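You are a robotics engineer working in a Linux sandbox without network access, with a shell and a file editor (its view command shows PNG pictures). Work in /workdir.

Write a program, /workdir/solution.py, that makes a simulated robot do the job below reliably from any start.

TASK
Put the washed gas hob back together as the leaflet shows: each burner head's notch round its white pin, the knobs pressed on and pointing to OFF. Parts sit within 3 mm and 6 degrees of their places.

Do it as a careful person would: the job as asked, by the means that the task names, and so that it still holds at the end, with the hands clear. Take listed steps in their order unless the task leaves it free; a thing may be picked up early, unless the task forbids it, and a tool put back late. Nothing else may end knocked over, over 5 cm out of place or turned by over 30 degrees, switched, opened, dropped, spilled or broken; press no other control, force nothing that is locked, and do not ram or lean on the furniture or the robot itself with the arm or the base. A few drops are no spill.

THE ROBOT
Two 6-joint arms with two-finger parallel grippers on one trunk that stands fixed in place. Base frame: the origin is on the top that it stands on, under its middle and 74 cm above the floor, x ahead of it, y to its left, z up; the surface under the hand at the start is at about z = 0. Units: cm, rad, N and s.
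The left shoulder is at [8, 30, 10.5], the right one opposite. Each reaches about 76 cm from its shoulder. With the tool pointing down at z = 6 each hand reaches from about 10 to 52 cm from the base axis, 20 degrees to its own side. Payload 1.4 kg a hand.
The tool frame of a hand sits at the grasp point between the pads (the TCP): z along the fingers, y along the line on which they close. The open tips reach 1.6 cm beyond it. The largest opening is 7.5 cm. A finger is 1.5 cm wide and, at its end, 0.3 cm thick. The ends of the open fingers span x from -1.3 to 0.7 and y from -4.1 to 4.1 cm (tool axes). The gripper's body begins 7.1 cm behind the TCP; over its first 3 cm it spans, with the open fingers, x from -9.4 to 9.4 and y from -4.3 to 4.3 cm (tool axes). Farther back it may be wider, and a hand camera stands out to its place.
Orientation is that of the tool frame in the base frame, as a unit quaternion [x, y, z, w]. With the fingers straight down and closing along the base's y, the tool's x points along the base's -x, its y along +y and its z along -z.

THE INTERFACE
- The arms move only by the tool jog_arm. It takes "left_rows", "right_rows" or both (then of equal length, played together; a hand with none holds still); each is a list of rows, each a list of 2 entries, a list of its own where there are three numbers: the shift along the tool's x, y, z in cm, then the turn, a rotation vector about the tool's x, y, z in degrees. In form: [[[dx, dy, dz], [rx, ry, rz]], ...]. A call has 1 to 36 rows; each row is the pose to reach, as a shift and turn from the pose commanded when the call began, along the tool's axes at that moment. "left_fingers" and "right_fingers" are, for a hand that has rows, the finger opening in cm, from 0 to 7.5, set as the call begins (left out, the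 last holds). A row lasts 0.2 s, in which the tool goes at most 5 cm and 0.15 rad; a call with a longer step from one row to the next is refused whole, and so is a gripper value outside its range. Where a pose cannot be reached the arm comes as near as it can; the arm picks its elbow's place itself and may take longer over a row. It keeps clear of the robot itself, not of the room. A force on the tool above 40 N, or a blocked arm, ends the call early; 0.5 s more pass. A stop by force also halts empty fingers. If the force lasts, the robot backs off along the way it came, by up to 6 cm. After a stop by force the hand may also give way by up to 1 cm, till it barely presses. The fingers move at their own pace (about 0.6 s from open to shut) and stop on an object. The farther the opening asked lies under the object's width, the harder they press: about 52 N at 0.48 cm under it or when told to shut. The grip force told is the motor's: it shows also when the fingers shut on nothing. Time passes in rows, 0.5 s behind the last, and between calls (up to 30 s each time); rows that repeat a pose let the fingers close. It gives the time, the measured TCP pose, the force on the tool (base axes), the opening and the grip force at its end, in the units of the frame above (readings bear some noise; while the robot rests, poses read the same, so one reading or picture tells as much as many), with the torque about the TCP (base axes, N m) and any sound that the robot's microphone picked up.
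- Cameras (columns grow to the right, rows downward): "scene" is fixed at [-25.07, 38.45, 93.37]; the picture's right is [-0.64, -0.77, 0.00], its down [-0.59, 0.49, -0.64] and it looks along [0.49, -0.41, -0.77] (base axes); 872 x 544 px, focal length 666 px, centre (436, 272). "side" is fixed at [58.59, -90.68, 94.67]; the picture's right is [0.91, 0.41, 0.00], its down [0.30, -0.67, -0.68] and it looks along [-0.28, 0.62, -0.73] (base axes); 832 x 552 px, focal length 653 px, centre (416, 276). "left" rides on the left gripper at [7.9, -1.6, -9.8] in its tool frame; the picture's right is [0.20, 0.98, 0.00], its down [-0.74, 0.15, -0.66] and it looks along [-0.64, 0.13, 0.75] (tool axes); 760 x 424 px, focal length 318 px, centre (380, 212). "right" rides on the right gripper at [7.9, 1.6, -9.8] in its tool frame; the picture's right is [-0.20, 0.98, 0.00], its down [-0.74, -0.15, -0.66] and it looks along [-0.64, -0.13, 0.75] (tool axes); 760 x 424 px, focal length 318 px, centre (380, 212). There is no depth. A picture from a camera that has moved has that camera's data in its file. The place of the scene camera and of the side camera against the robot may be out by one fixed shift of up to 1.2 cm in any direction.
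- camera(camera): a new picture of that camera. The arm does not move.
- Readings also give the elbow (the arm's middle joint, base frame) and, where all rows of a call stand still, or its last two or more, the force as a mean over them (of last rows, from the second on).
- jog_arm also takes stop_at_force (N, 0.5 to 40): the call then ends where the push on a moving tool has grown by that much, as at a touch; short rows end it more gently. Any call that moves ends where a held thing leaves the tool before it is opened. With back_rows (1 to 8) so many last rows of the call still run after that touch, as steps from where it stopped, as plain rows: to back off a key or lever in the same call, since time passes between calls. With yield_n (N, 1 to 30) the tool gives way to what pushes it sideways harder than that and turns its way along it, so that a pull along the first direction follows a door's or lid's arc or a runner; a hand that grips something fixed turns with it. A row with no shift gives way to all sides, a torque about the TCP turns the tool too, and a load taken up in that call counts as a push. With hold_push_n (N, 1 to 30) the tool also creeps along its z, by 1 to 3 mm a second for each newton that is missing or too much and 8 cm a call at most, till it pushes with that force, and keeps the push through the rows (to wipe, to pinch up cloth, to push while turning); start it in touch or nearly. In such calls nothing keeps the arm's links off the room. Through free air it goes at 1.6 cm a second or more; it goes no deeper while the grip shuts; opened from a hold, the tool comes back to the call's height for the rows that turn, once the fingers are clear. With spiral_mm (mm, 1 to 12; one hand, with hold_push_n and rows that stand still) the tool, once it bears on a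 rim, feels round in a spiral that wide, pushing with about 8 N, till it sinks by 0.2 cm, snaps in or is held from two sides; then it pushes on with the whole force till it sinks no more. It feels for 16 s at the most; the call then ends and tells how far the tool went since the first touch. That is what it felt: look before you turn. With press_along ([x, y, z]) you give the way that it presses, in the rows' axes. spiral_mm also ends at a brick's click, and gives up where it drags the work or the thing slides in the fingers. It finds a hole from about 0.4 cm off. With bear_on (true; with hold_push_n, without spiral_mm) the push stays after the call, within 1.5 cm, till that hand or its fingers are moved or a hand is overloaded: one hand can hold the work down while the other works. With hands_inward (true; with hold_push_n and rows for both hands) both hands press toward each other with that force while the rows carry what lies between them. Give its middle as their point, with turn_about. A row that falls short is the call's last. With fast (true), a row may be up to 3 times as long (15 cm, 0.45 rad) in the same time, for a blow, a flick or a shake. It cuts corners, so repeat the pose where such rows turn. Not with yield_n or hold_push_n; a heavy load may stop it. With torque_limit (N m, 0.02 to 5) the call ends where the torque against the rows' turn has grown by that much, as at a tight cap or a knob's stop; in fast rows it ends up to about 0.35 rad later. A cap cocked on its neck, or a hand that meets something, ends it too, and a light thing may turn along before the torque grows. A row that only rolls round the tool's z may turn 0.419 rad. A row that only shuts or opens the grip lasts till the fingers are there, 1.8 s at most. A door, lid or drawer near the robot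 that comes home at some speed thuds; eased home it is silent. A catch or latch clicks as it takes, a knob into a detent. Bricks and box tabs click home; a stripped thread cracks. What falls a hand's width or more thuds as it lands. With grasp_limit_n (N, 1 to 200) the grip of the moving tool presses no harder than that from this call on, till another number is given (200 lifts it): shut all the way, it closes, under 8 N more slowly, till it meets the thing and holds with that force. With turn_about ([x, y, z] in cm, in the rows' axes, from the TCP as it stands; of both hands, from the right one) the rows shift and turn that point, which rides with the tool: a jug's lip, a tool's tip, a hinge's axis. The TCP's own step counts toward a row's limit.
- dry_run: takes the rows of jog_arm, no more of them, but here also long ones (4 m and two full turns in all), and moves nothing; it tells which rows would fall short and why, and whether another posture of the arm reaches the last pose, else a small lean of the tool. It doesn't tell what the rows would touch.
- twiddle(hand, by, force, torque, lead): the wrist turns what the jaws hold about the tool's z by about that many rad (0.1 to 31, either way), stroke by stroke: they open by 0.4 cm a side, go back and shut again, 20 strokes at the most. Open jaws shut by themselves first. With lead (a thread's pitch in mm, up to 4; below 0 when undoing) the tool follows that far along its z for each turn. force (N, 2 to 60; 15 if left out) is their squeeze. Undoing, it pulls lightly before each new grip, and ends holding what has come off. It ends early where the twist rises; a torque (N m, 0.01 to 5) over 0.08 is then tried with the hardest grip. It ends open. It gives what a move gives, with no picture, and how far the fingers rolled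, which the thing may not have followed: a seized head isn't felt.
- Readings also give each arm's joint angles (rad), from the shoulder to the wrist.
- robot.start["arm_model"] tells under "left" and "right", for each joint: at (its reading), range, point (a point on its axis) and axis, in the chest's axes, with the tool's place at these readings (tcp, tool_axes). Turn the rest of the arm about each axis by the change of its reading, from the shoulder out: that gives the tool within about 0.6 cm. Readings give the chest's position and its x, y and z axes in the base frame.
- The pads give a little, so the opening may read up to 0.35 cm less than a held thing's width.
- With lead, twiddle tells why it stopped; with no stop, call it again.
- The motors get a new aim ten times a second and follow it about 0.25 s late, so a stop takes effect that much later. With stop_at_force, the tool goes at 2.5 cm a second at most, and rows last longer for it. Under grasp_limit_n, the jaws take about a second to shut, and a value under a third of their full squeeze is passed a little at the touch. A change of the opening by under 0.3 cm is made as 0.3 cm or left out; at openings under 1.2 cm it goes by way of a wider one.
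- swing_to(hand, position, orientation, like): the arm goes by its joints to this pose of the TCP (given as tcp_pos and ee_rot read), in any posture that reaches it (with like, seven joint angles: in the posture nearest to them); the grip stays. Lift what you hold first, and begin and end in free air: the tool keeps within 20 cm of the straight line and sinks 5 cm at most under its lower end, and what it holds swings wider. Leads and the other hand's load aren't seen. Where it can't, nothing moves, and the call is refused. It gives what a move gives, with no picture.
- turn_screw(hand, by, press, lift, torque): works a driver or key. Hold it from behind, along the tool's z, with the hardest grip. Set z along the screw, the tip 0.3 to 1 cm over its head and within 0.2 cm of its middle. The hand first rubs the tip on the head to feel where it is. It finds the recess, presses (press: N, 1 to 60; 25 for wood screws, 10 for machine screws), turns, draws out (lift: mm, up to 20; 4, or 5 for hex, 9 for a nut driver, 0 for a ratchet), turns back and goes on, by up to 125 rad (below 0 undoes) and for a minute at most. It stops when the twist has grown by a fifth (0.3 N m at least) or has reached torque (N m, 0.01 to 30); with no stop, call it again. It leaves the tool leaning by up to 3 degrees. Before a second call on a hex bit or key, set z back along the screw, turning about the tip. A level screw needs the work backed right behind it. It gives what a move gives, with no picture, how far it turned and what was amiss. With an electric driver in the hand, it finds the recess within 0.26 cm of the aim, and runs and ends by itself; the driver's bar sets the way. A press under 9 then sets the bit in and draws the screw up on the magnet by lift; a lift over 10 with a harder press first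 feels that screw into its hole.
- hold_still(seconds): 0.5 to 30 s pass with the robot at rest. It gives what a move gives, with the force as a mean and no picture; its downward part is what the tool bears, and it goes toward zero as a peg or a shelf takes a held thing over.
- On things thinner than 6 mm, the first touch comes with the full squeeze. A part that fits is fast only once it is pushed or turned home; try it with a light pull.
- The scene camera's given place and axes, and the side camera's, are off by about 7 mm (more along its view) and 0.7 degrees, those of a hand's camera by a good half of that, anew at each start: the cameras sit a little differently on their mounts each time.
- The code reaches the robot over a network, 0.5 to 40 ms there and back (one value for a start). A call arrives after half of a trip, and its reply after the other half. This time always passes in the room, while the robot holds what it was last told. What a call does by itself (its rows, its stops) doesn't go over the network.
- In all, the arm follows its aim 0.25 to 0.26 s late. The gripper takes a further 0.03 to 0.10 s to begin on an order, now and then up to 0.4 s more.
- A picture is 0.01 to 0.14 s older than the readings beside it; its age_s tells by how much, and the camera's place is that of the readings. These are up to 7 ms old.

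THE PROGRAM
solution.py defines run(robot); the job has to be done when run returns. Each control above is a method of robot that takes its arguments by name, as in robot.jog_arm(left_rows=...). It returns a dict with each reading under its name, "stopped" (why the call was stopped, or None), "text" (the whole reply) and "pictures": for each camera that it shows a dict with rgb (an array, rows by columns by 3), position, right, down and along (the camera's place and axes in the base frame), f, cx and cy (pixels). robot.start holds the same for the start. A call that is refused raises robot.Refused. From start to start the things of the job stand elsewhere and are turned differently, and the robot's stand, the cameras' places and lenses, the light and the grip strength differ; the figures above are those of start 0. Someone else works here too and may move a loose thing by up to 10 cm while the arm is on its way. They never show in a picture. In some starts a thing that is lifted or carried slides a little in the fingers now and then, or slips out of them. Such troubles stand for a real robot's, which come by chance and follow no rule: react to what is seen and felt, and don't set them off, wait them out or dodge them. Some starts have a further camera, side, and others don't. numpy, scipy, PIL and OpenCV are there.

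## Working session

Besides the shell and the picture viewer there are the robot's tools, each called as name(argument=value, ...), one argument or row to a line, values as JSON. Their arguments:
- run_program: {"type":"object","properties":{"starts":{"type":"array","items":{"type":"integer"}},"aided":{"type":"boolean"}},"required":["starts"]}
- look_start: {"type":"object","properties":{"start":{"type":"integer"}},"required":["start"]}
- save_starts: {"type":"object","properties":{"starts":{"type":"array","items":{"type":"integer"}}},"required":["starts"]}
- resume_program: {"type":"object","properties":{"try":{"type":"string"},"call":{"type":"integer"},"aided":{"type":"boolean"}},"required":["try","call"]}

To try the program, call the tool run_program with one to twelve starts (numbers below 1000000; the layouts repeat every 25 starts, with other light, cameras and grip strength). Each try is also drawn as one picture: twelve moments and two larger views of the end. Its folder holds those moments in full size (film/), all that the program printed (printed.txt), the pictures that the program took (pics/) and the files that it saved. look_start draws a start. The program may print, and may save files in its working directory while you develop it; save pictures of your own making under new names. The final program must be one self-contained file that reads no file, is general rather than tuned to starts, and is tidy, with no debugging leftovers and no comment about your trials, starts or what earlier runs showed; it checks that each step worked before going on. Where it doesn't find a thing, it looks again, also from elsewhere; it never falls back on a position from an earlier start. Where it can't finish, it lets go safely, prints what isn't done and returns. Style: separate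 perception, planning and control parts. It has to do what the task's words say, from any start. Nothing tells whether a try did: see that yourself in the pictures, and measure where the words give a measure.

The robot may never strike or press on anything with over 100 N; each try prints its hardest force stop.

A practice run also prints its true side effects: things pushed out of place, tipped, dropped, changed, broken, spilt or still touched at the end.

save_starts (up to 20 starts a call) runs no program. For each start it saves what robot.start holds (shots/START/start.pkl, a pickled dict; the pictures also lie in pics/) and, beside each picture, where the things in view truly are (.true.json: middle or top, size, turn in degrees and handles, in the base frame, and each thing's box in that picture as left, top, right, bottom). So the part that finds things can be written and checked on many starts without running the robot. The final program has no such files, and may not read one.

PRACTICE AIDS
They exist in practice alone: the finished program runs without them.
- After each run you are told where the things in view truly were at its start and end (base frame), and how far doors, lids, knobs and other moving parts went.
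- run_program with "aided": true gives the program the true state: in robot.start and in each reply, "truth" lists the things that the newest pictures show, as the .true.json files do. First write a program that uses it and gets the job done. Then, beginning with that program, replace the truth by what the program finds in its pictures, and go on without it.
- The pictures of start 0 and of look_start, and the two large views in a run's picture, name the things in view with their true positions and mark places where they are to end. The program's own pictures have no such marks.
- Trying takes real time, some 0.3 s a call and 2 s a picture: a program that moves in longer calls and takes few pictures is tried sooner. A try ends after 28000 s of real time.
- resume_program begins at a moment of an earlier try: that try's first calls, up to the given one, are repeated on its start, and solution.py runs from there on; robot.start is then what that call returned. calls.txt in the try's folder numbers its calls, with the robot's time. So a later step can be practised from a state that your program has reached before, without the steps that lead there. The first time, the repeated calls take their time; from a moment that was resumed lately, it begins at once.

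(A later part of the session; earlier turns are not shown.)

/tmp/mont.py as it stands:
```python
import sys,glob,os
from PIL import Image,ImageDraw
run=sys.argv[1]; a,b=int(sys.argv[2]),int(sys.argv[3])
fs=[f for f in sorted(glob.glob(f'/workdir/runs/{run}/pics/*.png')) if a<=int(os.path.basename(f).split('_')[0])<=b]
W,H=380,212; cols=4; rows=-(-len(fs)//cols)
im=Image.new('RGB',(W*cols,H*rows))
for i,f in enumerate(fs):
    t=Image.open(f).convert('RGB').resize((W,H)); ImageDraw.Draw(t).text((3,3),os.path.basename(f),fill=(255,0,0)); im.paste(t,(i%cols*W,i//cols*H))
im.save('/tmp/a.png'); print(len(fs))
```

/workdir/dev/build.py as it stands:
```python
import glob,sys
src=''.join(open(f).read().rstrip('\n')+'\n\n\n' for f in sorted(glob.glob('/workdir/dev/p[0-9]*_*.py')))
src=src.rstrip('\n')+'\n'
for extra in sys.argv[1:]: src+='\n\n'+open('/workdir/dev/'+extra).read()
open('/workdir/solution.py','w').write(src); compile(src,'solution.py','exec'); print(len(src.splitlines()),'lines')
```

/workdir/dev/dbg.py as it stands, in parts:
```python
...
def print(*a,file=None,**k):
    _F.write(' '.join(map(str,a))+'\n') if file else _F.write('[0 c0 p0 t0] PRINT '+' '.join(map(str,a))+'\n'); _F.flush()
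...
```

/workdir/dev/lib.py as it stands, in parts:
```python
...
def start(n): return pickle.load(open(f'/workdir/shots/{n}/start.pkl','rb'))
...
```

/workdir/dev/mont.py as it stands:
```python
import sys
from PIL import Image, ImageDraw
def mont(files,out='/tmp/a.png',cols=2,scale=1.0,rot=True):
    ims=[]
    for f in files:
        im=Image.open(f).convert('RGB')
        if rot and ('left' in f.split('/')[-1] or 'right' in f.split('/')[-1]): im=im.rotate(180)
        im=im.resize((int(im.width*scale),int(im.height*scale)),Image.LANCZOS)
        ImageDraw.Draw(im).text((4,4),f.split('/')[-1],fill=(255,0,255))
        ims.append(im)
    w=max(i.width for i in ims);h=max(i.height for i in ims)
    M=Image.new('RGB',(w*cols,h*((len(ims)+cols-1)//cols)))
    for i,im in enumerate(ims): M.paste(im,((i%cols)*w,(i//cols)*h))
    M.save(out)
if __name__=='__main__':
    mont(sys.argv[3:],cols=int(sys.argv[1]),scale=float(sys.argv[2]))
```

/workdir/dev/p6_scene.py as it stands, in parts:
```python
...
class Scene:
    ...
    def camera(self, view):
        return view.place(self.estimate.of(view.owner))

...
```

run_program(
  starts=[308,400,403,407,410,412,415,418],
)

```text
start 308: the program ran to its end; ended at 696 s after 411 calls; force stops 0; side effects: none; picture: runs/041_start308/film.png
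truly, at the start (base frame, cm): spill ring middle [34.9, 6.0, 0.9], turned 94.0 degrees; large burner head middle [22.1, -16.5, 1.3], turned 53.0 degrees; large burner cap middle [21.0, -47.0, 0.8], turned 1.0 degrees; pan support middle [54.4, 24.1, 3.1], turned 98.0 degrees; spill ring middle [36.1, -53.0, 0.9], turned -128.0 degrees; small burner head middle [19.8, -37.9, 1.3], turned -82.0 degrees; small burner cap middle [17.6, 16.1, 0.8], turned -66.0 degrees; pan support middle [56.5, -69.5, 3.1], turned -107.0 degrees; hob knob middle [21.9, -5.3, 1.5], turned 37.0 degrees; hob knob middle [22.9, -29.6, 1.5], turned -167.0 degrees; new spray plate middle [39.5, 50.5, 0.8], turned -90.0 degrees; limescaled spray plate middle [28.5, 50.5, 0.8], turned -90.0 degrees; bearing ring middle [28.5, -81.0, 0.5], turned -90.0 degrees; clamping knob middle [18.5, 51.5, 0.9], turned -90.0 degrees; thumb nut middle [36.5, -85.0, 0.9], turned -90.0 degrees; bearing ring middle [28.5, -88.5, 0.5], turned -90.0 degrees
truly, at the end (base frame, cm): spill ring middle [41.9, -11.4, 5.9], turned 57.0 degrees; large burner head middle [41.9, -11.5, 7.5], turned -90.0 degrees; large burner cap middle [41.8, -11.5, 8.9], turned 102.0 degrees; pan support middle [41.9, -11.6, 8.1], turned 90.0 degrees; spill ring middle [41.9, -30.6, 5.9], turned -82.0 degrees; small burner head middle [42.1, -30.5, 7.5], turned -89.0 degrees; small burner cap middle [42.1, -30.5, 8.9], turned -167.0 degrees; pan support middle [42.0, -30.5, 8.1], turned 0.0 degrees; hob knob middle [29.7, -27.0, 6.7], turned -90.0 degrees; hob knob middle [29.7, -15.0, 6.7], turned -90.0 degrees; clamping knob middle [18.5, 51.5, 0.9], turned -90.0 degrees; limescaled spray plate middle [28.5, 50.5, 0.8],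 turned -90.0 degrees; new spray plate middle [39.5, 50.5, 0.8], turned -90.0 degrees; spray guard middle [18.5, 79.0, 1.3], turned -90.0 degrees

start 400: the program ran to its end; ended at 655 s after 368 calls; force stops 0; side effects: none; picture: runs/041_start400/film.png
truly, at the start (base frame, cm): spill ring middle [34.0, 8.6, 0.9], turned -135.0 degrees; large burner head middle [21.4, -14.4, 1.3], turned 97.0 degrees; large burner cap middle [20.4, -22.9, 0.8], turned 177.0 degrees; pan support middle [56.7, 24.8, 3.1], turned 157.0 degrees; spill ring middle [37.2, -48.7, 0.9], turned -81.0 degrees; small burner head middle [18.8, -31.1, 1.3], turned -55.0 degrees; small burner cap middle [19.1, 19.8, 0.8], turned -8.0 degrees; pan support middle [15.1, -63.2, 3.1], turned 94.0 degrees; hob knob middle [48.7, 4.4, 1.5], turned 179.0 degrees; hob knob middle [14.9, -38.9, 1.5], turned 134.0 degrees; new spray plate middle [39.5, 50.5, 0.8], turned -90.0 degrees; hob leaflet middle [63.8, -23.9, 13.3], turned -92.0 degrees; limescaled spray plate middle [28.5, 50.5, 0.8], turned -90.0 degrees; clamping knob middle [18.5, 51.5, 0.9], turned -90.0 degrees; spray head leaflet middle [56.4, 65.5, 13.3], turned -90.0 degrees
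truly, at the end (base frame, cm): spill ring middle [41.9, -11.4, 5.9], turned -172.0 degrees; large burner head middle [41.9, -11.5, 7.5], turned -89.0 degrees; large burner cap middle [41.8, -11.5, 8.9], turned -134.0 degrees; pan support middle [42.0, -11.5, 8.1], turned 91.0 degrees; spill ring middle [42.0, -30.5, 5.9], turned -64.0 degrees; small burner head middle [42.1, -30.5, 7.5], turned -89.0 degrees; small burner cap middle [42.2, -30.5, 8.9], turned -77.0 degrees; pan support middle [42.1, -30.4, 8.1], turned 91.0 degrees; hob knob middle [29.7, -15.0, 6.7], turned -90.0 degrees; hob knob middle [29.7, -27.0, 6.7], turned -91.0 degrees; clamping knob middle [18.5, 51.5, 0.9], turned -90.0 degrees; limescaled spray plate middle [28.5, 50.5, 0.8], turned -90.0 degrees; new spray plate middle [39.5, 50.5, 0.8], turned -90.0 degrees; spray guard middle [18.5, 79.0, 1.3], turned -90.0 degrees

start 403: the program ran to its end; ended at 844 s after 458 calls; force stops 0; side effects: none; picture: runs/041_start403/film.png
truly, at the start (base frame, cm): spill ring middle [51.7, 9.1, 0.9], turned -101.0 degrees; large burner head middle [43.6, 25.1, 1.3], turned -151.0 degrees; large burner cap middle [22.8, -67.1, 0.8], turned 10.0 degrees; pan support middle [28.1, 26.6, 3.1], turned 139.0 degrees; spill ring middle [31.5, -49.4, 0.9], turned -130.0 degrees; small burner head middle [17.3, -30.4, 1.3], turned -39.0 degrees; small burner cap middle [31.2, 1.9, 0.8], turned 103.0 degrees; pan support middle [50.3, -68.1, 3.1], turned -4.0 degrees; hob knob middle [21.0, -6.1, 1.5], turned -75.0 degrees; hob knob middle [7.3, -43.4, 1.5], turned -10.0 degrees; new spray plate middle [39.5, 50.5, 0.8], turned -90.0 degrees; hob leaflet middle [63.5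, -25.2, 13.3], turned -89.0 degrees; limescaled spray plate middle [28.5, 50.5, 0.8], turned -90.0 degrees; spray head leaflet middle [56.4, 65.5, 13.3], turned -90.0 degrees
truly, at the end (base frame, cm): spill ring middle [42.1, -11.6, 5.9], turned -135.0 degrees; large burner head middle [41.9, -11.5, 7.5], turned -90.0 degrees; large burner cap middle [41.9, -11.5, 8.9], turned 100.0 degrees; pan support middle [42.1, -11.5, 8.1], turned -180.0 degrees; spill ring middle [42.0, -30.4, 5.9], turned -112.0 degrees; small burner head middle [42.1, -30.5, 7.5], turned -90.0 degrees; small burner cap middle [42.2, -30.5, 8.9], turned 13.0 degrees; pan support middle [42.0, -30.5, 8.1], turned 0.0 degrees; hob knob middle [29.7, -15.0, 6.7], turned -90.0 degrees; hob knob middle [29.7, -27.0, 6.7], turned -90.0 degrees; clamping knob middle [18.5, 51.5, 0.9], turned -90.0 degrees; limescaled spray plate middle [28.5, 50.5, 0.8], turned -90.0 degrees; new spray plate middle [39.5, 50.5, 0.8], turned -90.0 degrees

start 407: the program ran to its end; ended at 720 s after 395 calls; force stops 0; side effects: none; picture: runs/041_start407/film.png
truly, at the start (base frame, cm): spill ring middle [36.7, 2.9, 0.9], turned 83.0 degrees; large burner head middle [22.7, -16.3, 1.3], turned -167.0 degrees; large burner cap middle [24.3, -51.8, 0.8], turned 157.0 degrees; pan support middle [32.6, 21.5, 3.1], turned -3.0 degrees; spill ring middle [40.8, -52.9, 0.9], turned -92.0 degrees; small burner head middle [1.6, -51.4, 1.3], turned 61.0 degrees; small burner cap middle [22.7, -4.7, 0.8], turned -75.0 degrees; pan support middle [30.5, -72.2, 3.1], turned 6.0 degrees; hob knob middle [6.5, 14.4, 1.5], turned 32.0 degrees; hob knob middle [24.2, -33.6, 1.5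], turned -15.0 degrees; new spray plate middle [39.5, 45.5, 0.8], turned -90.0 degrees; limescaled spray plate middle [28.5, 45.5, 0.8], turned -90.0 degrees; hob leaflet middle [63.4, -28.3, 13.3], turned -86.0 degrees; clamping knob middle [18.5, 46.5, 0.9], turned -90.0 degrees; spray head leaflet middle [56.4, 60.5, 13.3], turned -90.0 degrees
truly, at the end (base frame, cm): spill ring middle [42.0, -35.4, 5.9], turned 5.0 degrees; large burner head middle [42.1, -16.5, 7.5], turned -89.0 degrees; large burner cap middle [42.1, -16.5, 8.9], turned -132.0 degrees; pan support middle [42.1, -16.4, 8.1], turned 0.0 degrees; spill ring middle [42.1, -16.6, 5.9], turned -44.0 degrees; small burner head middle [42.0, -35.5, 7.5], turned -91.0 degrees; small burner cap middle [42.1, -35.5, 8.9], turned -175.0 degrees; pan support middle [42.1, -35.4, 8.1], turned 1.0 degrees; hob knob middle [29.7, -20.0, 6.7], turned -89.0 degrees; hob knob middle [29.7, -32.0, 6.7], turned -90.0 degrees; clamping knob middle [18.5, 46.5, 0.9], turned -90.0 degrees; limescaled spray plate middle [28.5, 45.5, 0.8], turned -90.0 degrees; new spray plate middle [39.5, 45.5, 0.8], turned -90.0 degrees; spray guard middle [18.5, 74.0, 1.3], turned -90.0 degrees; scrap tray middle [36.0, 74.0, 1.3], turned -90.0 degrees
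Trying again: the large burner head isn't where it was.

start 410: the program ran to its end; ended at 773 s after 395 calls; force stops 0; side effects: none; picture: runs/041_start410/film.png
truly, at the start (base frame, cm): spill ring middle [39.5, 3.9, 0.9], turned -113.0 degrees; large burner head middle [15.8, -8.0, 1.3], turned -168.0 degrees; large burner cap middle [14.3, -20.3, 0.8], turned -13.0 degrees; pan support middle [22.0, 25.6, 3.1], turned 66.0 degrees; spill ring middle [40.3, -47.6, 0.9], turned -64.0 degrees; small burner head middle [22.6, -40.2, 1.3], turned 156.0 degrees; small burner cap middle [25.6, 1.3, 0.8], turned -125.0 degrees; pan support middle [40.4, -66.4, 3.1], turned 171.0 degrees; hob knob middle [21.9, -26.9, 1.5], turned -114.0 degrees; hob knob middle [14.4, -45.8, 1.5], turned 88.0 degrees; new spray plate middle [39.5, 50.5, 0.8], turned -90.0 degrees; limescaled spray plate middle [28.5, 50.5, 0.8], turned -90.0 degrees; bearing ring middle [28.5, -81.0, 0.5], turned -90.0 degrees; clamping knob middle [18.5, 51.5, 0.9], turned -90.0 degrees; bearing ring middle [28.5, -88.5, 0.5], turned -90.0 degrees; thumb nut middle [36.5, -85.0, 0.9], turned -90.0 degrees
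truly, at the end (base frame, cm): spill ring middle [42.1, -11.6, 5.9], turned -141.0 degrees; large burner head middle [42.0, -11.4, 7.5], turned -89.0 degrees; large burner cap middle [42.0, -11.4, 8.9], turned -102.0 degrees; pan support middle [42.1, -11.6, 8.1], turned 0.0 degrees; spill ring middle [42.0, -30.4, 5.9], turned -40.0 degrees; small burner head middle [41.9, -30.5, 7.5], turned -90.0 degrees; small burner cap middle [41.9, -30.5, 8.9], turned 155.0 degrees; pan support middle [41.9, -30.5, 8.1], turned -179.0 degrees; hob knob middle [29.7, -15.0, 6.7], turned -90.0 degrees; hob knob middle [29.7, -27.0, 6.7], turned -90.0 degrees; clamping knob middle [18.5, 51.5, 0.9], turned -90.0 degrees; limescaled spray plate middle [28.5, 50.5, 0.8], turned -90.0 degrees; new spray plate middle [39.5, 50.5, 0.8], turned -90.0 degrees

start 412: the program ran to its end; ended at 890 s after 472 calls; force stops 0; side effects: none; picture: runs/041_start412/film.png
truly, at the start (base frame, cm): spill ring middle [34.5, 4.9, 0.9], turned -93.0 degrees; large burner head middle [20.1, 26.4, 1.3], turned -50.0 degrees; large burner cap middle [14.7, -8.6, 0.8], turned 89.0 degrees; pan support middle [37.8, 26.6, 3.1], turned -93.0 degrees; spill ring middle [54.6, -46.7, 0.9], turned 168.0 degrees; small burner head middle [25.4, -54.7, 1.3], turned 12.0 degrees; small burner cap middle [21.8, 3.4, 0.8], turned -32.0 degrees; pan support middle [44.4, -66.9, 3.1], turned -168.0 degrees; hob knob middle [22.5, -36.4, 1.5], turned -63.0 degrees; hob knob middle [40.4, -46.5, 1.5], turned 119.0 degrees; new spray plate middle [39.5, 50.5, 0.8], turned -90.0 degrees; limescaled spray plate middle [28.5, 50.5, 0.8], turned -90.0 degrees; clamping knob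 middle [18.5, 51.5, 0.9], turned -90.0 degrees; bearing ring middle [28.5, -81.0, 0.5], turned -90.0 degrees; bearing ring middle [28.5, -88.5, 0.5], turned -90.0 degrees; thumb nut middle [36.5, -85.0, 0.9], turned -90.0 degrees
truly, at the end (base frame, cm): spill ring middle [42.1, -30.4, 5.9], turned -160.0 degrees; large burner head middle [41.9, -11.5, 7.5], turned -90.0 degrees; large burner cap middle [41.8, -11.5, 8.9], turned 68.0 degrees; pan support middle [42.1, -11.6, 8.1], turned -90.0 degrees; spill ring middle [42.1, -11.5, 5.9], turned -134.0 degrees; small burner head middle [42.0, -30.4, 7.5], turned -90.0 degrees; small burner cap middle [42.1, -30.4, 8.9], turned -92.0 degrees; pan support middle [42.1, -30.5, 8.1], turned -91.0 degrees; hob knob middle [29.7, -15.0, 6.7], turned -90.0 degrees; hob knob middle [29.7, -27.0, 6.7], turned -90.0 degrees; clamping knob middle [18.5, 51.5, 0.9], turned -90.0 degrees; limescaled spray plate middle [28.5, 50.5, 0.8], turned -90.0 degrees; new spray plate middle [39.5, 50.5, 0.8], turned -90.0 degrees; spray guard middle [18.5, 79.0, 1.3], turned -90.0 degrees
Trying again: the large burner's pan support doesn't sit right.

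start 415: the program ran to its end; ended at 722 s after 377 calls; force stops 0; side effects: none; picture: runs/041_start415/film.png
truly, at the start (base frame, cm): spill ring middle [54.8, 6.1, 0.9], turned -58.0 degrees; large burner head middle [34.8, 15.3, 1.3], turned -45.0 degrees; large burner cap middle [7.9, -60.8, 0.8], turned 147.0 degrees; pan support middle [50.3, 29.7, 3.1], turned 158.0 degrees; spill ring middle [37.0, -51.2, 0.9], turned 36.0 degrees; small burner head middle [21.9, -52.7, 1.3], turned 99.0 degrees; small burner cap middle [15.1, 0.5, 0.8], turned -42.0 degrees; pan support middle [36.8, -69.0, 3.1], turned -9.0 degrees; hob knob middle [15.8, -15.9, 1.5], turned -128.0 degrees; hob knob middle [21.8, -34.1, 1.5], turned -34.0 degrees; hob leaflet middle [61.5, -31.0, 13.3], turned -91.0 degrees; new spray plate middle [39.5, 50.5, 0.8], turned -90.0 degrees; limescaled spray plate middle [28.5, 50.5, 0.8], turned -90.0 degrees; spray head leaflet middle [56.4, 65.5, 13.3], turned -90.0 degrees
truly, at the end (base frame, cm): spill ring middle [42.0, -11.5, 5.9], turned -80.0 degrees; large burner head middle [41.9, -11.5, 7.5], turned -90.0 degrees; large burner cap middle [41.9, -11.4, 8.9], turned -105.0 degrees; pan support middle [42.0, -11.6, 8.1], turned 90.0 degrees; spill ring middle [41.9, -30.5, 5.9], turned 65.0 degrees; small burner head middle [42.1, -30.5, 7.5], turned -91.0 degrees; small burner cap middle [42.1, -30.5, 8.9], turned -102.0 degrees; pan support middle [42.1, -30.5, 8.1], turned 1.0 degrees; hob knob middle [29.7, -27.0, 6.7], turned -90.0 degrees; hob knob middle [29.7, -15.0, 6.7], turned -90.0 degrees; clamping knob middle [18.5, 51.5, 0.9], turned -90.0 degrees; limescaled spray plate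 middle [28.5, 50.5, 0.8], turned -90.0 degrees; new spray plate middle [39.5, 50.5, 0.8], turned -90.0 degrees; spray guard middle [18.5, 79.0, 1.3], turned -90.0 degrees

start 418: the program ran to its end; ended at 904 s after 497 calls; force stops 0; side effects: none; picture: runs/041_start418/film.png
truly, at the start (base frame, cm): spill ring middle [44.2, 69.0, 0.9], turned 78.0 degrees; large burner head middle [21.7, 60.2, 1.3], turned -126.0 degrees; large burner cap middle [8.8, 7.5, 0.8], turned -74.0 degrees; pan support middle [45.0, 87.1, 3.1], turned -177.0 degrees; spill ring middle [37.6, 12.0, 0.9], turned -80.0 degrees; small burner head middle [20.9, 23.3, 1.3], turned -150.0 degrees; small burner cap middle [13.8, 71.3, 0.8], turned 156.0 degrees; pan support middle [54.7, -9.4, 3.1], turned -2.0 degrees; hob knob middle [12.3, 45.1, 1.5], turned 25.0 degrees; hob knob middle [24.1, 30.3, 1.5], turned -115.0 degrees; end plug middle [44.1, -27.8, 1.0], turned -115.0 degrees; thumb nut middle [36.5, -25.0, 0.9], turned -90.0 degrees; end plug middle [44.1, -20.7, 1.0], turned -65.0 degrees; bearing ring middle [28.5, -28.5, 0.5], turned -90.0 degrees; bearing ring middle [28.5, -21.0, 0.5], turned -90.0 degrees; wash arm middle [27.0, -55.0, 1.2], turned -90.0 degrees
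truly, at the end (base frame, cm): spill ring middle [41.9, 29.4, 5.9], turned 68.0 degrees; large burner head middle [41.9, 48.5, 7.5], turned -91.0 degrees; large burner cap middle [41.9, 48.5, 8.9], turned 106.0 degrees; pan support middle [42.0, 48.7, 8.1], turned -180.0 degrees; spill ring middle [42.1, 48.6, 5.9], turned -43.0 degrees; small burner head middle [41.9, 29.5, 7.5], turned -88.0 degrees; small burner cap middle [41.9, 29.4, 8.9], turned 96.0 degrees; pan support middle [42.0, 29.6, 8.1], turned 90.0 degrees; hob knob middle [29.7, 33.0, 6.7], turned -90.0 degrees; hob knob middle [29.7, 45.0, 6.7], turned -90.0 degrees; bearing ring middle [28.5, -28.5, 0.5], turned -90.0 degrees; wash arm middle [27.0, -55.0, 1.2], turned -90.0 degrees; thumb nut middle [36.5, -25.0, 0.9], turned -90.0 degrees; end plug middle [44.1, -27.8, 1.0], turned -115.0 degrees; end plug middle [44.1, -20.7, 1.0], turned -65.0 degrees
Trying again: the left arm was stopped (stopped in row 5 (left hand): the arm was blocked; the commanded pose is now the measured one).
Trying again: the fingers don't get round the knob.
Trying again: the left arm falls short.
```

```bash
cd /workdir/runs/041_start418; grep -n swing_to calls.txt | tr '\n' ';'; echo; paste <(grep camera calls.txt | awk '{print $1,$2}') <(ls pics/*.png | xargs -n1 basename | grep -v '^000' | sort -n) | tail -42 | awk '{printf "%s/%s/%s; ",$1,$2,$3}'; python3 /tmp/mont.py 041_start418 425 500
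```

```text
1:1 0.8 s swing_to;7:7 6.4 s swing_to;264:264 447.5 s swing_to;452:452 826.9 s swing_to;
358/654.0/404_left.png; 359/660.0/405_left.png; 362/669.6/408_left.png; 365/681.0/411_left.png; 370/693.4/417_left.png; 373/700.9/420_left.png; 377/706.7/424_left.png; 380/713.0/427_left.png; 384/716.3/431_left.png; 387/721.9/434_left.png; 390/729.1/438_left.png; 393/735.6/441_left.png; 396/742.8/444_left.png; 400/758.3/448_left.png; 405/767.5/454_left.png; 408/772.3/457_left.png; 409/773.1/458_scene.png; 410/773.1/459_side.png; 414/778.1/463_left.png; 417/783.6/466_left.png; 420/788.5/469_left.png; 423/793.3/472_left.png; 427/799.5/476_scene.png; 428/799.6/477_side.png; 431/801.8/480_left.png; 434/806.9/483_left.png; 437/811.8/486_left.png; 441/816.7/490_left.png; 446/821.1/495_left.png; 454/828.5/503_scene.png; 455/828.5/504_side.png; 458/830.9/507_left.png; 461/836.0/510_left.png; 464/840.9/513_left.png; 469/845.8/518_left.png; 473/850.2/522_left.png; 477/853.6/526_left.png; 480/856.5/529_left.png; 483/864.1/532_left.png; 486/874.3/536_left.png; 489/887.7/539_left.png; 494/897.3/544_left.png; 22
```

View /tmp/a.png

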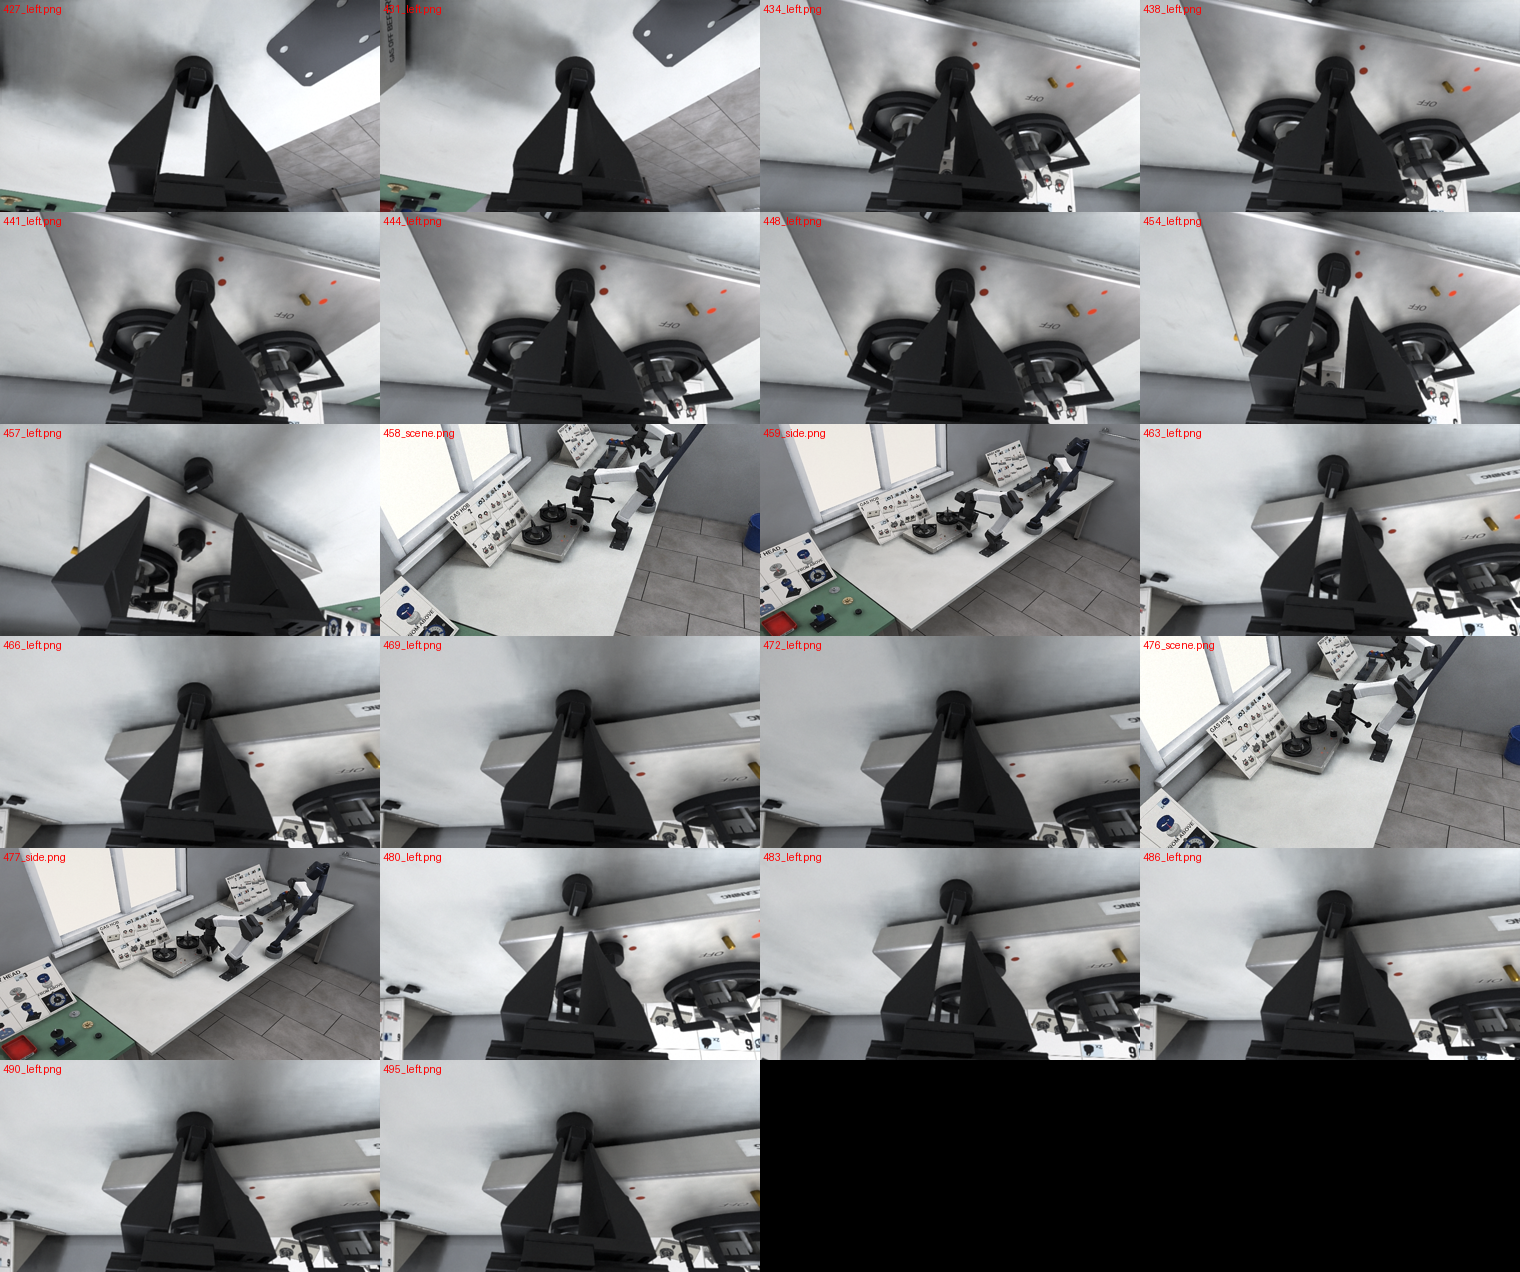

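```bash
cd /workdir/runs/041_start418; sed -n 250,272p calls.txt | tr '\n' ';'; paste <(grep camera calls.txt | awk '{print $1,$2}') <(ls pics/*.png | xargs -n1 basename | grep -v '^000' | sort -n) | awk '$1>235 && $1<285{printf "%s/%s/%s; ",$1,$2,$3}'; cd /workdir; cat > solution.py <<'E'
def run(robot):
    print(robot.start["text"][:1500])
    for name in ("side", "scene", "left"):
        robot.camera(camera=name)
E
```

```text
250 428.6 s jog_arm;251 428.7 s camera;252 428.9 s dry_run;253 433.8 s jog_arm;254 433.8 s camera;255 434.0 s dry_run;256 438.7 s jog_arm;257 438.7 s camera;258 438.9 s dry_run;259 442.6 s jog_arm;260 442.6 s camera;261 443.8 s jog_arm;262 444.7 s jog_arm;263 446.7 s jog_arm;264 447.5 s swing_to;265 449.2 s jog_arm;266 449.2 s camera;267 449.2 s camera;268 450.2 s dry_run;269 454.1 s jog_arm;270 458.0 s jog_arm;271 458.0 s camera;272 458.4 s dry_run;236/405.3/273_left.png; 241/414.4/279_left.png; 242/416.9/280_left.png; 245/423.4/283_left.png; 246/424.3/284_scene.png; 247/424.4/285_side.png; 251/428.7/289_left.png; 254/433.8/292_left.png; 257/438.7/295_left.png; 260/442.6/298_left.png; 266/449.2/305_scene.png; 267/449.2/306_side.png; 271/458.0/310_left.png; 281/478.3/321_left.png; 
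```

resume_program(
  try="041_start418",
  call=263,
)

```text
start 418: the program ran to its end; ended at 447 s after 3 calls; force stops 0; side effects: hob support0 is still touched; picture: runs/042_start418/film.png
truly, at the start (base frame, cm): spill ring middle [44.2, 69.0, 0.9], turned 78.0 degrees; large burner head middle [21.7, 60.2, 1.3], turned -126.0 degrees; large burner cap middle [8.8, 7.5, 0.8], turned -74.0 degrees; pan support middle [45.0, 87.1, 3.1], turned -177.0 degrees; spill ring middle [37.6, 12.0, 0.9], turned -80.0 degrees; small burner head middle [20.9, 23.3, 1.3], turned -150.0 degrees; small burner cap middle [13.8, 71.3, 0.8], turned 156.0 degrees; pan support middle [54.7, -9.4, 3.1], turned -2.0 degrees; hob knob middle [12.3, 45.1, 1.5], turned 25.0 degrees; hob knob middle [24.1, 30.3, 1.5], turned -115.0 degrees; end plug middle [44.1, -27.8, 1.0], turned -115.0 degrees; thumb nut middle [36.5, -25.0, 0.9], turned -90.0 degrees; end plug middle [44.1, -20.7, 1.0], turned -65.0 degrees; bearing ring middle [28.5, -28.5, 0.5], turned -90.0 degrees; bearing ring middle [28.5, -21.0, 0.5], turned -90.0 degrees; wash arm middle [27.0, -55.0, 1.2], turned -90.0 degrees
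truly, at the end (base frame, cm): spill ring middle [42.1, 29.4, 5.9], turned 68.0 degrees; large burner head middle [41.9, 48.5, 7.5], turned -91.0 degrees; large burner cap middle [41.9, 48.5, 8.9], turned 106.0 degrees; pan support middle [44.3, 86.0, 3.5], turned -177.0 degrees; spill ring middle [42.0, 48.4, 5.9], turned -43.0 degrees; small burner head middle [41.9, 29.5, 7.5], turned -88.0 degrees; small burner cap middle [41.9, 29.4, 8.9], turned 96.0 degrees; pan support middle [54.7, -9.4, 3.1], turned -2.0 degrees; hob knob middle [12.3, 45.1, 1.5], turned 25.0 degrees; hob knob middle [24.1, 30.3, 1.5], turned -115.0 degrees; bearing ring middle [28.5, -28.5, 0.5], turned -90.0 degrees; wash arm middle [27.0, -55.0, 1.2], turned -90.0 degrees; bearing ring middle [28.5, -21.0, 0.5], turned -90.0 degrees; new spray plate middle [39.5, 110.5, 0.8], turned -90.0 degrees; thumb nut middle [36.5, -25.0, 0.9], turned -90.0 degrees; limescaled spray plate middle [28.5, 110.5, 0.8], turned -90.0 degrees
t: 446.7
left_tcp_pos: [41.2, 84.02, 9.05]
left_ee_rot: [-0.329, 0.81, 0.204, 0.441]
left_contact_force: [-0.4, 0.1, -2.5]
left_moment: [0.02, 0.04, 0.02]
left_gripper_width: 0.78
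left_finger_force: 58.7
left_joint angles: [-1.028, 0.833, 0.0, 1.089, 0.215, 1.393, -0.159]
left_elbow: [17.1, 48.39, 28.3]
right_tcp_pos: [15.13, -37.65, 14.33]
right_ee_rot: [0.337, 0.93, -0.051, 0.141]
right_contact_force: [-0.6, 0.2, 0.1]
right_moment: [0.02, -0.03, 0.02]
right_gripper_width: 7.51
right_finger_force: 0.1
right_joint angles: [-0.698, -0.7, 0.0, 2.192, 1.346, 1.571, -0.003]
right_elbow: [-5.5, -20.38, 30.71]
left joints allow a turn about the tool's z of: [1.92, -2.094]
chest position: [0.01, -0.01, 10.5]
chest axes: [[1.0, 0.0, -0.0001], [0.0, 1.0, -0.0001], [0.0001, 0.0001, 1.0]]
stops so far: 1
stopped in row 5 (left hand): the arm was blocked; the commanded pose is now the measured one
```

```bash
cd /workdir/dev; python3 build.py; md5sum ../solution.py bak/solution_v15.py
```

```text
2749 lines
849bb3734cda5febfdc0686609a25b94  ../solution.py
849bb3734cda5febfdc0686609a25b94  bak/solution_v15.py
```

run_program(
  starts=[5009,5016,5023,5006,5014,5017,5004,5008],
)

```text
start 5009: the program ran to its end; ended at 725 s after 407 calls; force stops 0; side effects: none; picture: runs/043_start5009/film.png
truly, at the start (base frame, cm): spill ring middle [16.6, 9.8, 0.9], turned 163.0 degrees; large burner head middle [6.5, -14.7, 1.3], turned -36.0 degrees; large burner cap middle [24.1, -30.4, 0.8], turned -48.0 degrees; pan support middle [-13.1, 13.6, 3.1], turned -164.0 degrees; spill ring middle [53.4, -27.3, 0.9], turned 60.0 degrees; small burner head middle [54.2, -53.6, 1.3], turned -34.0 degrees; small burner cap middle [22.8, 26.7, 0.8], turned 121.0 degrees; pan support middle [69.7, -35.6, 3.1], turned 42.0 degrees; hob knob middle [10.8, -7.6, 1.5], turned -44.0 degrees; hob knob middle [33.2, -31.7, 1.5], turned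 138.0 degrees; hob leaflet middle [54.1, 5.0, 13.3], turned -47.0 degrees; bearing ring middle [70.4, -58.3, 0.5], turned -45.0 degrees
truly, at the end (base frame, cm): spill ring middle [30.7, 0.3, 5.9], turned 106.0 degrees; large burner head middle [30.7, 0.3, 7.5], turned -46.0 degrees; large burner cap middle [30.6, 0.3, 8.9], turned 47.0 degrees; pan support middle [30.8, 0.3, 8.1], turned -134.0 degrees; spill ring middle [44.1, -13.1, 5.9], turned 83.0 degrees; small burner head middle [44.3, -13.0, 7.5], turned -44.0 degrees; small burner cap middle [44.3, -13.0, 8.9], turned 66.0 degrees; pan support middle [44.1, -13.0, 8.1], turned 45.0 degrees; hob knob middle [33.0, -19.3, 6.7], turned -45.0 degrees; hob knob middle [24.5, -10.8, 6.7], turned -45.0 degrees; new spray plate middle [-14.8, 42.4, 0.8], turned -45.0 degrees; spray head leaflet middle [-13.5, 65.0, 13.3], turned -45.0 degrees; limescaled spray plate middle [-22.6, 34.6, 0.8], turned -45.0 degrees
Trying again: the spill ring isn't where it was.

start 5016: the program ran to its end; ended at 791 s after 419 calls; force stops 0; side effects: none; picture: runs/043_start5016/film.png
truly, at the start (base frame, cm): spill ring middle [17.3, 9.5, 0.9], turned -90.0 degrees; large burner head middle [17.6, 37.9, 1.3], turned 168.0 degrees; large burner cap middle [27.7, -28.4, 0.8], turned -38.0 degrees; pan support middle [-8.5, 21.0, 3.1], turned 148.0 degrees; spill ring middle [51.4, -28.9, 0.9], turned 28.0 degrees; small burner head middle [61.5, -47.0, 1.3], turned 101.0 degrees; small burner cap middle [2.1, -9.6, 0.8], turned 115.0 degrees; pan support middle [78.3, -30.7, 3.1], turned -15.0 degrees; hob knob middle [14.2, -15.5, 1.5], turned -95.0 degrees; hob knob middle [35.0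, -35.3, 1.5], turned -122.0 degrees; hob leaflet middle [54.1, 8.4, 13.3], turned -47.0 degrees; bearing ring middle [70.4, -58.3, 0.5], turned -45.0 degrees
truly, at the end (base frame, cm): spill ring middle [30.7, 0.4, 5.9], turned -115.0 degrees; large burner head middle [30.7, 0.3, 7.5], turned -45.0 degrees; large burner cap middle [30.7, 0.3, 8.9], turned -23.0 degrees; pan support middle [30.8, 0.3, 8.1], turned 135.0 degrees; spill ring middle [44.1, -13.1, 5.9], turned 56.0 degrees; small burner head middle [44.2, -13.0, 7.5], turned -45.0 degrees; small burner cap middle [44.2, -13.0, 8.9], turned 30.0 degrees; pan support middle [44.2, -13.0, 8.1], turned -44.0 degrees; hob knob middle [33.0, -19.3, 6.7], turned -45.0 degrees; hob knob middle [24.5, -10.8, 6.7], turned -45.0 degrees; new spray plate middle [-14.8, 42.4, 0.8], turned -45.0 degrees; limescaled spray plate middle [-22.6, 34.6, 0.8], turned -45.0 degrees; spray head leaflet middle [-13.5, 65.0, 13.3], turned -45.0 degrees

start 5023: the program ran to its end; ended at 666 s after 372 calls; force stops 0; side effects: none; picture: runs/043_start5023/film.png
truly, at the start (base frame, cm): spill ring middle [38.5, -0.5, 0.9], turned 12.0 degrees; large burner head middle [10.3, -7.7, 1.3], turned 84.0 degrees; large burner cap middle [1.4, -45.9, 0.8], turned -167.0 degrees; pan support middle [29.9, 19.7, 3.1], turned 117.0 degrees; spill ring middle [34.7, -54.8, 0.9], turned -121.0 degrees; small burner head middle [13.0, -41.2, 1.3], turned -54.0 degrees; small burner cap middle [12.2, -16.0, 0.8], turned 72.0 degrees; pan support middle [31.8, -73.6, 3.1], turned 94.0 degrees; hob knob middle [23.6, -1.4, 1.5], turned 67.0 degrees; hob knob middle [9.3, -55.2, 1.5], turned -55.0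 degrees; hob leaflet middle [58.7, -25.6, 13.3], turned -87.0 degrees; new spray plate middle [34.5, 45.5, 0.8], turned -90.0 degrees; limescaled spray plate middle [23.5, 45.5, 0.8], turned -90.0 degrees; spray head leaflet middle [51.4, 60.5, 13.3], turned -90.0 degrees
truly, at the end (base frame, cm): spill ring middle [37.0, -16.6, 5.9], turned -22.0 degrees; large burner head middle [37.0, -16.5, 7.5], turned -89.0 degrees; large burner cap middle [37.0, -16.5, 8.9], turned -7.0 degrees; pan support middle [37.0, -16.5, 8.1], turned 89.0 degrees; spill ring middle [37.0, -35.5, 5.9], turned -86.0 degrees; small burner head middle [37.1, -35.5, 7.5], turned -91.0 degrees; small burner cap middle [37.1, -35.5, 8.9], turned 32.0 degrees; pan support middle [37.1, -35.5, 8.1], turned 90.0 degrees; hob knob middle [24.7, -20.0, 6.7], turned -90.0 degrees; hob knob middle [24.7, -32.0, 6.7], turned -90.0 degrees; limescaled spray plate middle [23.5, 45.5, 0.8], turned -90.0 degrees; new spray plate middle [34.5, 45.5, 0.8], turned -90.0 degrees; scrap tray middle [31.0, 74.0, 1.3], turned -90.0 degrees; spray head leaflet middle [51.4, 60.5, 13.3], turned -90.0 degrees
Trying again: the knob has moved.

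start 5006: the program ran to its end; ended at 714 s after 376 calls; force stops 0; side effects: none; picture: runs/043_start5006/film.png
truly, at the start (base frame, cm): spill ring middle [35.0, 4.7, 0.9], turned 164.0 degrees; large burner head middle [21.6, -19.9, 1.3], turned 85.0 degrees; large burner cap middle [20.9, -61.1, 0.8], turned -86.0 degrees; pan support middle [30.4, 26.4, 3.1], turned 56.0 degrees; spill ring middle [38.1, -47.2, 0.9], turned 179.0 degrees; small burner head middle [21.2, -47.2, 1.3], turned -53.0 degrees; small burner cap middle [18.9, 9.2, 0.8], turned 116.0 degrees; pan support middle [45.2, -65.4, 3.1], turned 18.0 degrees; hob knob middle [11.1, -10.1, 1.5], turned 5.0 degrees; hob knob middle [13.6, -54.9, 1.5], turned -155.0 degrees; new spray plate middle [39.5, 50.5, 0.8], turned -90.0 degrees; limescaled spray plate middle [28.5, 50.5, 0.8], turned -90.0 degrees; bearing ring middle [28.5, -81.0, 0.5], turned -90.0 degrees; bearing ring middle [28.5, -88.5, 0.5], turned -90.0 degrees; thumb nut middle [36.5, -85.0, 0.9], turned -90.0 degrees; spray head leaflet middle [56.4, 65.5, 13.3], turned -90.0 degrees
truly, at the end (base frame, cm): spill ring middle [42.0, -11.4, 5.9], turned 139.0 degrees; large burner head middle [42.0, -11.4, 7.5], turned -90.0 degrees; large burner cap middle [42.1, -11.5, 8.9], turned 4.0 degrees; pan support middle [42.1, -11.6, 8.1], turned 0.0 degrees; spill ring middle [41.9, -30.4, 5.9], turned -116.0 degrees; small burner head middle [42.0, -30.5, 7.5], turned -89.0 degrees; small burner cap middle [42.0, -30.5, 8.9], turned 46.0 degrees; pan support middle [42.0, -30.6, 8.1], turned 0.0 degrees; hob knob middle [29.7, -27.0, 6.7], turned -90.0 degrees; hob knob middle [29.7,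 -15.0, 6.7], turned -90.0 degrees; clamping knob middle [18.5, 51.5, 0.9], turned -90.0 degrees; limescaled spray plate middle [28.5, 50.5, 0.8], turned -90.0 degrees; new spray plate middle [39.5, 50.5, 0.8], turned -90.0 degrees; spray guard middle [18.5, 79.0, 1.3], turned -90.0 degrees
Trying again: the spill ring has moved.

start 5014: the program ran to its end; ended at 895 s after 515 calls; force stops 0; side effects: none; picture: runs/043_start5014/film.png
truly, at the start (base frame, cm): spill ring middle [37.3, 3.9, 0.9], turned -103.0 degrees; large burner head middle [7.9, -15.1, 1.3], turned -43.0 degrees; large burner cap middle [7.9, -45.4, 0.8], turned -29.0 degrees; pan support middle [41.5, 23.2, 3.1], turned 80.0 degrees; spill ring middle [51.2, -58.5, 0.9], turned 55.0 degrees; small burner head middle [16.4, -30.4, 1.3], turned -140.0 degrees; small burner cap middle [15.0, -5.6, 0.8], turned 37.0 degrees; pan support middle [26.8, -73.2, 3.1], turned -172.0 degrees; hob knob middle [17.2, -20.6, 1.5], turned 167.0 degrees; hob knob middle [18.7, -60.5, 1.5], turned -55.0 degrees; hob leaflet middle [58.4, -25.9, 13.3], turned -88.0 degrees; new spray plate middle [34.5, 45.5, 0.8], turned -90.0 degrees; limescaled spray plate middle [23.5, 45.5, 0.8], turned -90.0 degrees; spray head leaflet middle [51.4, 60.5, 13.3], turned -90.0 degrees; clamping knob middle [13.5, 46.5, 0.9], turned -90.0 degrees
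truly, at the end (base frame, cm): spill ring middle [37.1, -35.4, 5.9], turned 180.0 degrees; large burner head middle [37.1, -16.5, 7.5], turned -89.0 degrees; large burner cap middle [37.1, -16.5, 8.9], turned 101.0 degrees; pan support middle [37.0, -16.3, 8.1], turned 90.0 degrees; spill ring middle [36.9, -16.4, 5.9], turned 134.0 degrees; small burner head middle [37.1, -35.4, 7.5], turned -90.0 degrees; small burner cap middle [37.1, -35.4, 8.9], turned -54.0 degrees; pan support middle [37.1, -35.5, 8.1], turned -179.0 degrees; hob knob middle [24.7, -20.0, 6.7], turned -90.0 degrees; hob knob middle [24.7, -32.0, 6.7], turned -90.0 degrees; clamping knob middle [13.5, 46.5, 0.9], turned -90.0 degrees; limescaled spray plate middle [23.5, 45.5, 0.8], turned -90.0 degrees; new spray plate middle [34.5, 45.5, 0.8], turned -90.0 degrees; spray guard middle [13.5, 74.0, 1.3], turned -90.0 degrees; scrap tray middle [31.0, 74.0, 1.3], turned -90.0 degrees; spray head leaflet middle [51.4, 60.5, 13.3], turned -90.0 degrees
Trying again: the fingers don't get round the small burner head.

start 5017: the program ran to its end; ended at 864 s after 499 calls; force stops 0; side effects: none; picture: runs/043_start5017/film.png
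truly, at the start (base frame, cm): spill ring middle [38.6, 67.2, 0.9], turned -144.0 degrees; large burner head middle [18.4, 64.0, 1.3], turned -70.0 degrees; large burner cap middle [30.1, -4.9, 0.8], turned 135.0 degrees; pan support middle [41.2, 90.0, 3.1], turned 63.0 degrees; spill ring middle [28.0, 12.4, 0.9], turned -51.0 degrees; small burner head middle [9.6, 5.8, 1.3], turned 14.0 degrees; small burner cap middle [23.2, 82.8, 0.8], turned -82.0 degrees; pan support middle [57.1, 2.4, 3.1], turned 68.0 degrees; hob knob middle [23.4, 35.0, 1.5], turned 2.0 degrees; hob knob middle [18.9, 42.4, 1.5], turned -14.0 degrees; end plug middle [44.1, -27.8, 1.0], turned -115.0 degrees; thumb nut middle [36.5, -25.0, 0.9], turned -90.0 degrees; end plug middle [44.1, -20.7, 1.0], turned -65.0 degrees; bearing ring middle [28.5, -28.5, 0.5], turned -90.0 degrees; bearing ring middle [28.5, -21.0, 0.5], turned -90.0 degrees; hob leaflet middle [63.3, 45.4, 13.3], turned -88.0 degrees
truly, at the end (base frame, cm): spill ring middle [42.0, 48.5, 5.9], turned -144.0 degrees; large burner head middle [42.0, 48.6, 7.5], turned -89.0 degrees; large burner cap middle [42.1, 48.6, 8.9], turned -141.0 degrees; pan support middle [42.2, 29.5, 8.1], turned -90.0 degrees; spill ring middle [42.1, 29.5, 5.9], turned -36.0 degrees; small burner head middle [42.1, 29.5, 7.5], turned -90.0 degrees; small burner cap middle [42.1, 29.6, 8.9], turned -139.0 degrees; pan support middle [42.0, 48.6, 8.1], turned -91.0 degrees; hob knob middle [29.7, 45.0, 6.7], turned -90.0 degrees; hob knob middle [29.7, 33.0, 6.7], turned -90.0 degrees; bearing ring middle [28.5, -28.5, 0.5], turned -90.0 degrees; wash arm middle [27.0, -55.0, 1.2], turned -90.0 degrees; bearing ring middle [28.5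, -21.0, 0.5], turned -90.0 degrees; thumb nut middle [36.5, -25.0, 0.9], turned -90.0 degrees; end plug middle [44.1, -27.8, 1.0], turned -115.0 degrees; end plug middle [44.1, -20.7, 1.0], turned -65.0 degrees
Trying again: the spill ring isn't where it was.
Trying again: the left arm was stopped (stopped in row 5 (left hand): the held thing left the tool; the commanded pose is now the measured one).
Trying again: the left arm was stopped (stopped in row 6 (left hand): the held thing left the tool; the commanded pose is now the measured one).
Trying again: the left arm was stopped (stopped in row 5 (left hand): the held thing left the tool; the commanded pose is now the measured one).

start 5004: the program ran to its end; ended at 685 s after 399 calls; force stops 0; side effects: none; picture: runs/043_start5004/film.png
truly, at the start (base frame, cm): spill ring middle [35.5, 67.3, 0.9], turned 8.0 degrees; large burner head middle [17.6, 64.6, 1.3], turned -39.0 degrees; large burner cap middle [21.0, 6.0, 0.8], turned 146.0 degrees; pan support middle [31.3, 85.7, 3.1], turned 86.0 degrees; spill ring middle [38.6, 7.3, 0.9], turned 116.0 degrees; small burner head middle [15.5, -4.7, 1.3], turned -154.0 degrees; small burner cap middle [0.6, 70.8, 0.8], turned 80.0 degrees; pan support middle [46.3, -12.1, 3.1], turned -138.0 degrees; hob knob middle [15.4, 74.3, 1.5], turned -22.0 degrees; hob knob middle [15.1, 25.2, 1.5], turned -36.0 degrees; end plug middle [39.1, -32.8, 1.0], turned -115.0 degrees; end plug middle [39.1, -25.7, 1.0], turned -65.0 degrees; thumb nut middle [31.5, -30.0, 0.9], turned -90.0 degrees; hob leaflet middle [58.1, 39.0, 13.3], turned -91.0 degrees; bearing ring middle [23.5, -26.0, 0.5], turned -90.0 degrees; bearing ring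 middle [23.5, -33.5, 0.5], turned -90.0 degrees
truly, at the end (base frame, cm): spill ring middle [37.0, 24.5, 5.9], turned -23.0 degrees; large burner head middle [37.1, 43.5, 7.5], turned -90.0 degrees; large burner cap middle [37.1, 43.6, 8.9], turned -125.0 degrees; pan support middle [37.0, 43.5, 8.1], turned 90.0 degrees; spill ring middle [37.0, 43.4, 5.9], turned -177.0 degrees; small burner head middle [37.1, 24.4, 7.5], turned -89.0 degrees; small burner cap middle [37.1, 24.4, 8.9], turned -30.0 degrees; pan support middle [37.0, 24.3, 8.1], turned -180.0 degrees; hob knob middle [24.7, 40.0, 6.7], turned -90.0 degrees; hob knob middle [24.7, 28.0, 6.7], turned -90.0 degrees; bearing ring middle [23.5, -33.5, 0.5], turned -90.0 degrees; bearing ring middle [23.5, -26.0, 0.5], turned -90.0 degrees; thumb nut middle [31.5, -30.0, 0.9], turned -90.0 degrees; wash arm middle [22.0, -60.0, 1.2], turned -90.0 degrees; end plug middle [39.1, -32.8, 1.0], turned -115.0 degrees; end plug middle [39.1, -25.7, 1.0], turned -65.0 degrees

start 5008: the program ran to its end; ended at 677 s after 376 calls; force stops 0; side effects: none; picture: runs/043_start5008/film.png
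truly, at the start (base frame, cm): spill ring middle [34.9, 6.0, 0.9], turned 94.0 degrees; large burner head middle [22.1, -16.5, 1.3], turned 53.0 degrees; large burner cap middle [21.0, -47.0, 0.8], turned 1.0 degrees; pan support middle [54.4, 24.1, 3.1], turned 98.0 degrees; spill ring middle [36.1, -53.0, 0.9], turned -128.0 degrees; small burner head middle [19.8, -37.9, 1.3], turned -82.0 degrees; small burner cap middle [17.6, 16.1, 0.8], turned -66.0 degrees; pan support middle [56.5, -69.5, 3.1], turned -107.0 degrees; hob knob middle [21.9, -5.3, 1.5], turned 37.0 degrees; hob knob middle [22.9, -29.6, 1.5], turned -167.0 degrees; new spray plate middle [39.5, 50.5, 0.8], turned -90.0 degrees; limescaled spray plate middle [28.5, 50.5, 0.8], turned -90.0 degrees; bearing ring middle [28.5, -81.0, 0.5], turned -90.0 degrees; clamping knob middle [18.5, 51.5, 0.9], turned -90.0 degrees; thumb nut middle [36.5, -85.0, 0.9], turned -90.0 degrees; bearing ring middle [28.5, -88.5, 0.5], turned -90.0 degrees
truly, at the end (base frame, cm): spill ring middle [42.0, -11.6, 5.9], turned 58.0 degrees; large burner head middle [41.9, -11.5, 7.5], turned -89.0 degrees; large burner cap middle [41.9, -11.5, 8.9], turned 105.0 degrees; pan support middle [42.1, -11.6, 8.1], turned 90.0 degrees; spill ring middle [41.9, -30.6, 5.9], turned -85.0 degrees; small burner head middle [42.1, -30.5, 7.5], turned -89.0 degrees; small burner cap middle [42.1, -30.5, 8.9], turned -156.0 degrees; pan support middle [41.9, -30.7, 8.1], turned 0.0 degrees; hob knob middle [29.7, -27.0, 6.7], turned -90.0 degrees; hob knob middle [29.7, -15.0, 6.7], turned -89.0 degrees; clamping knob middle [18.5, 51.5, 0.9], turned -90.0 degrees; limescaled spray plate middle [28.5, 50.5, 0.8],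 turned -90.0 degrees; new spray plate middle [39.5, 50.5, 0.8], turned -90.0 degrees; spray guard middle [18.5, 79.0, 1.3], turned -90.0 degrees
```

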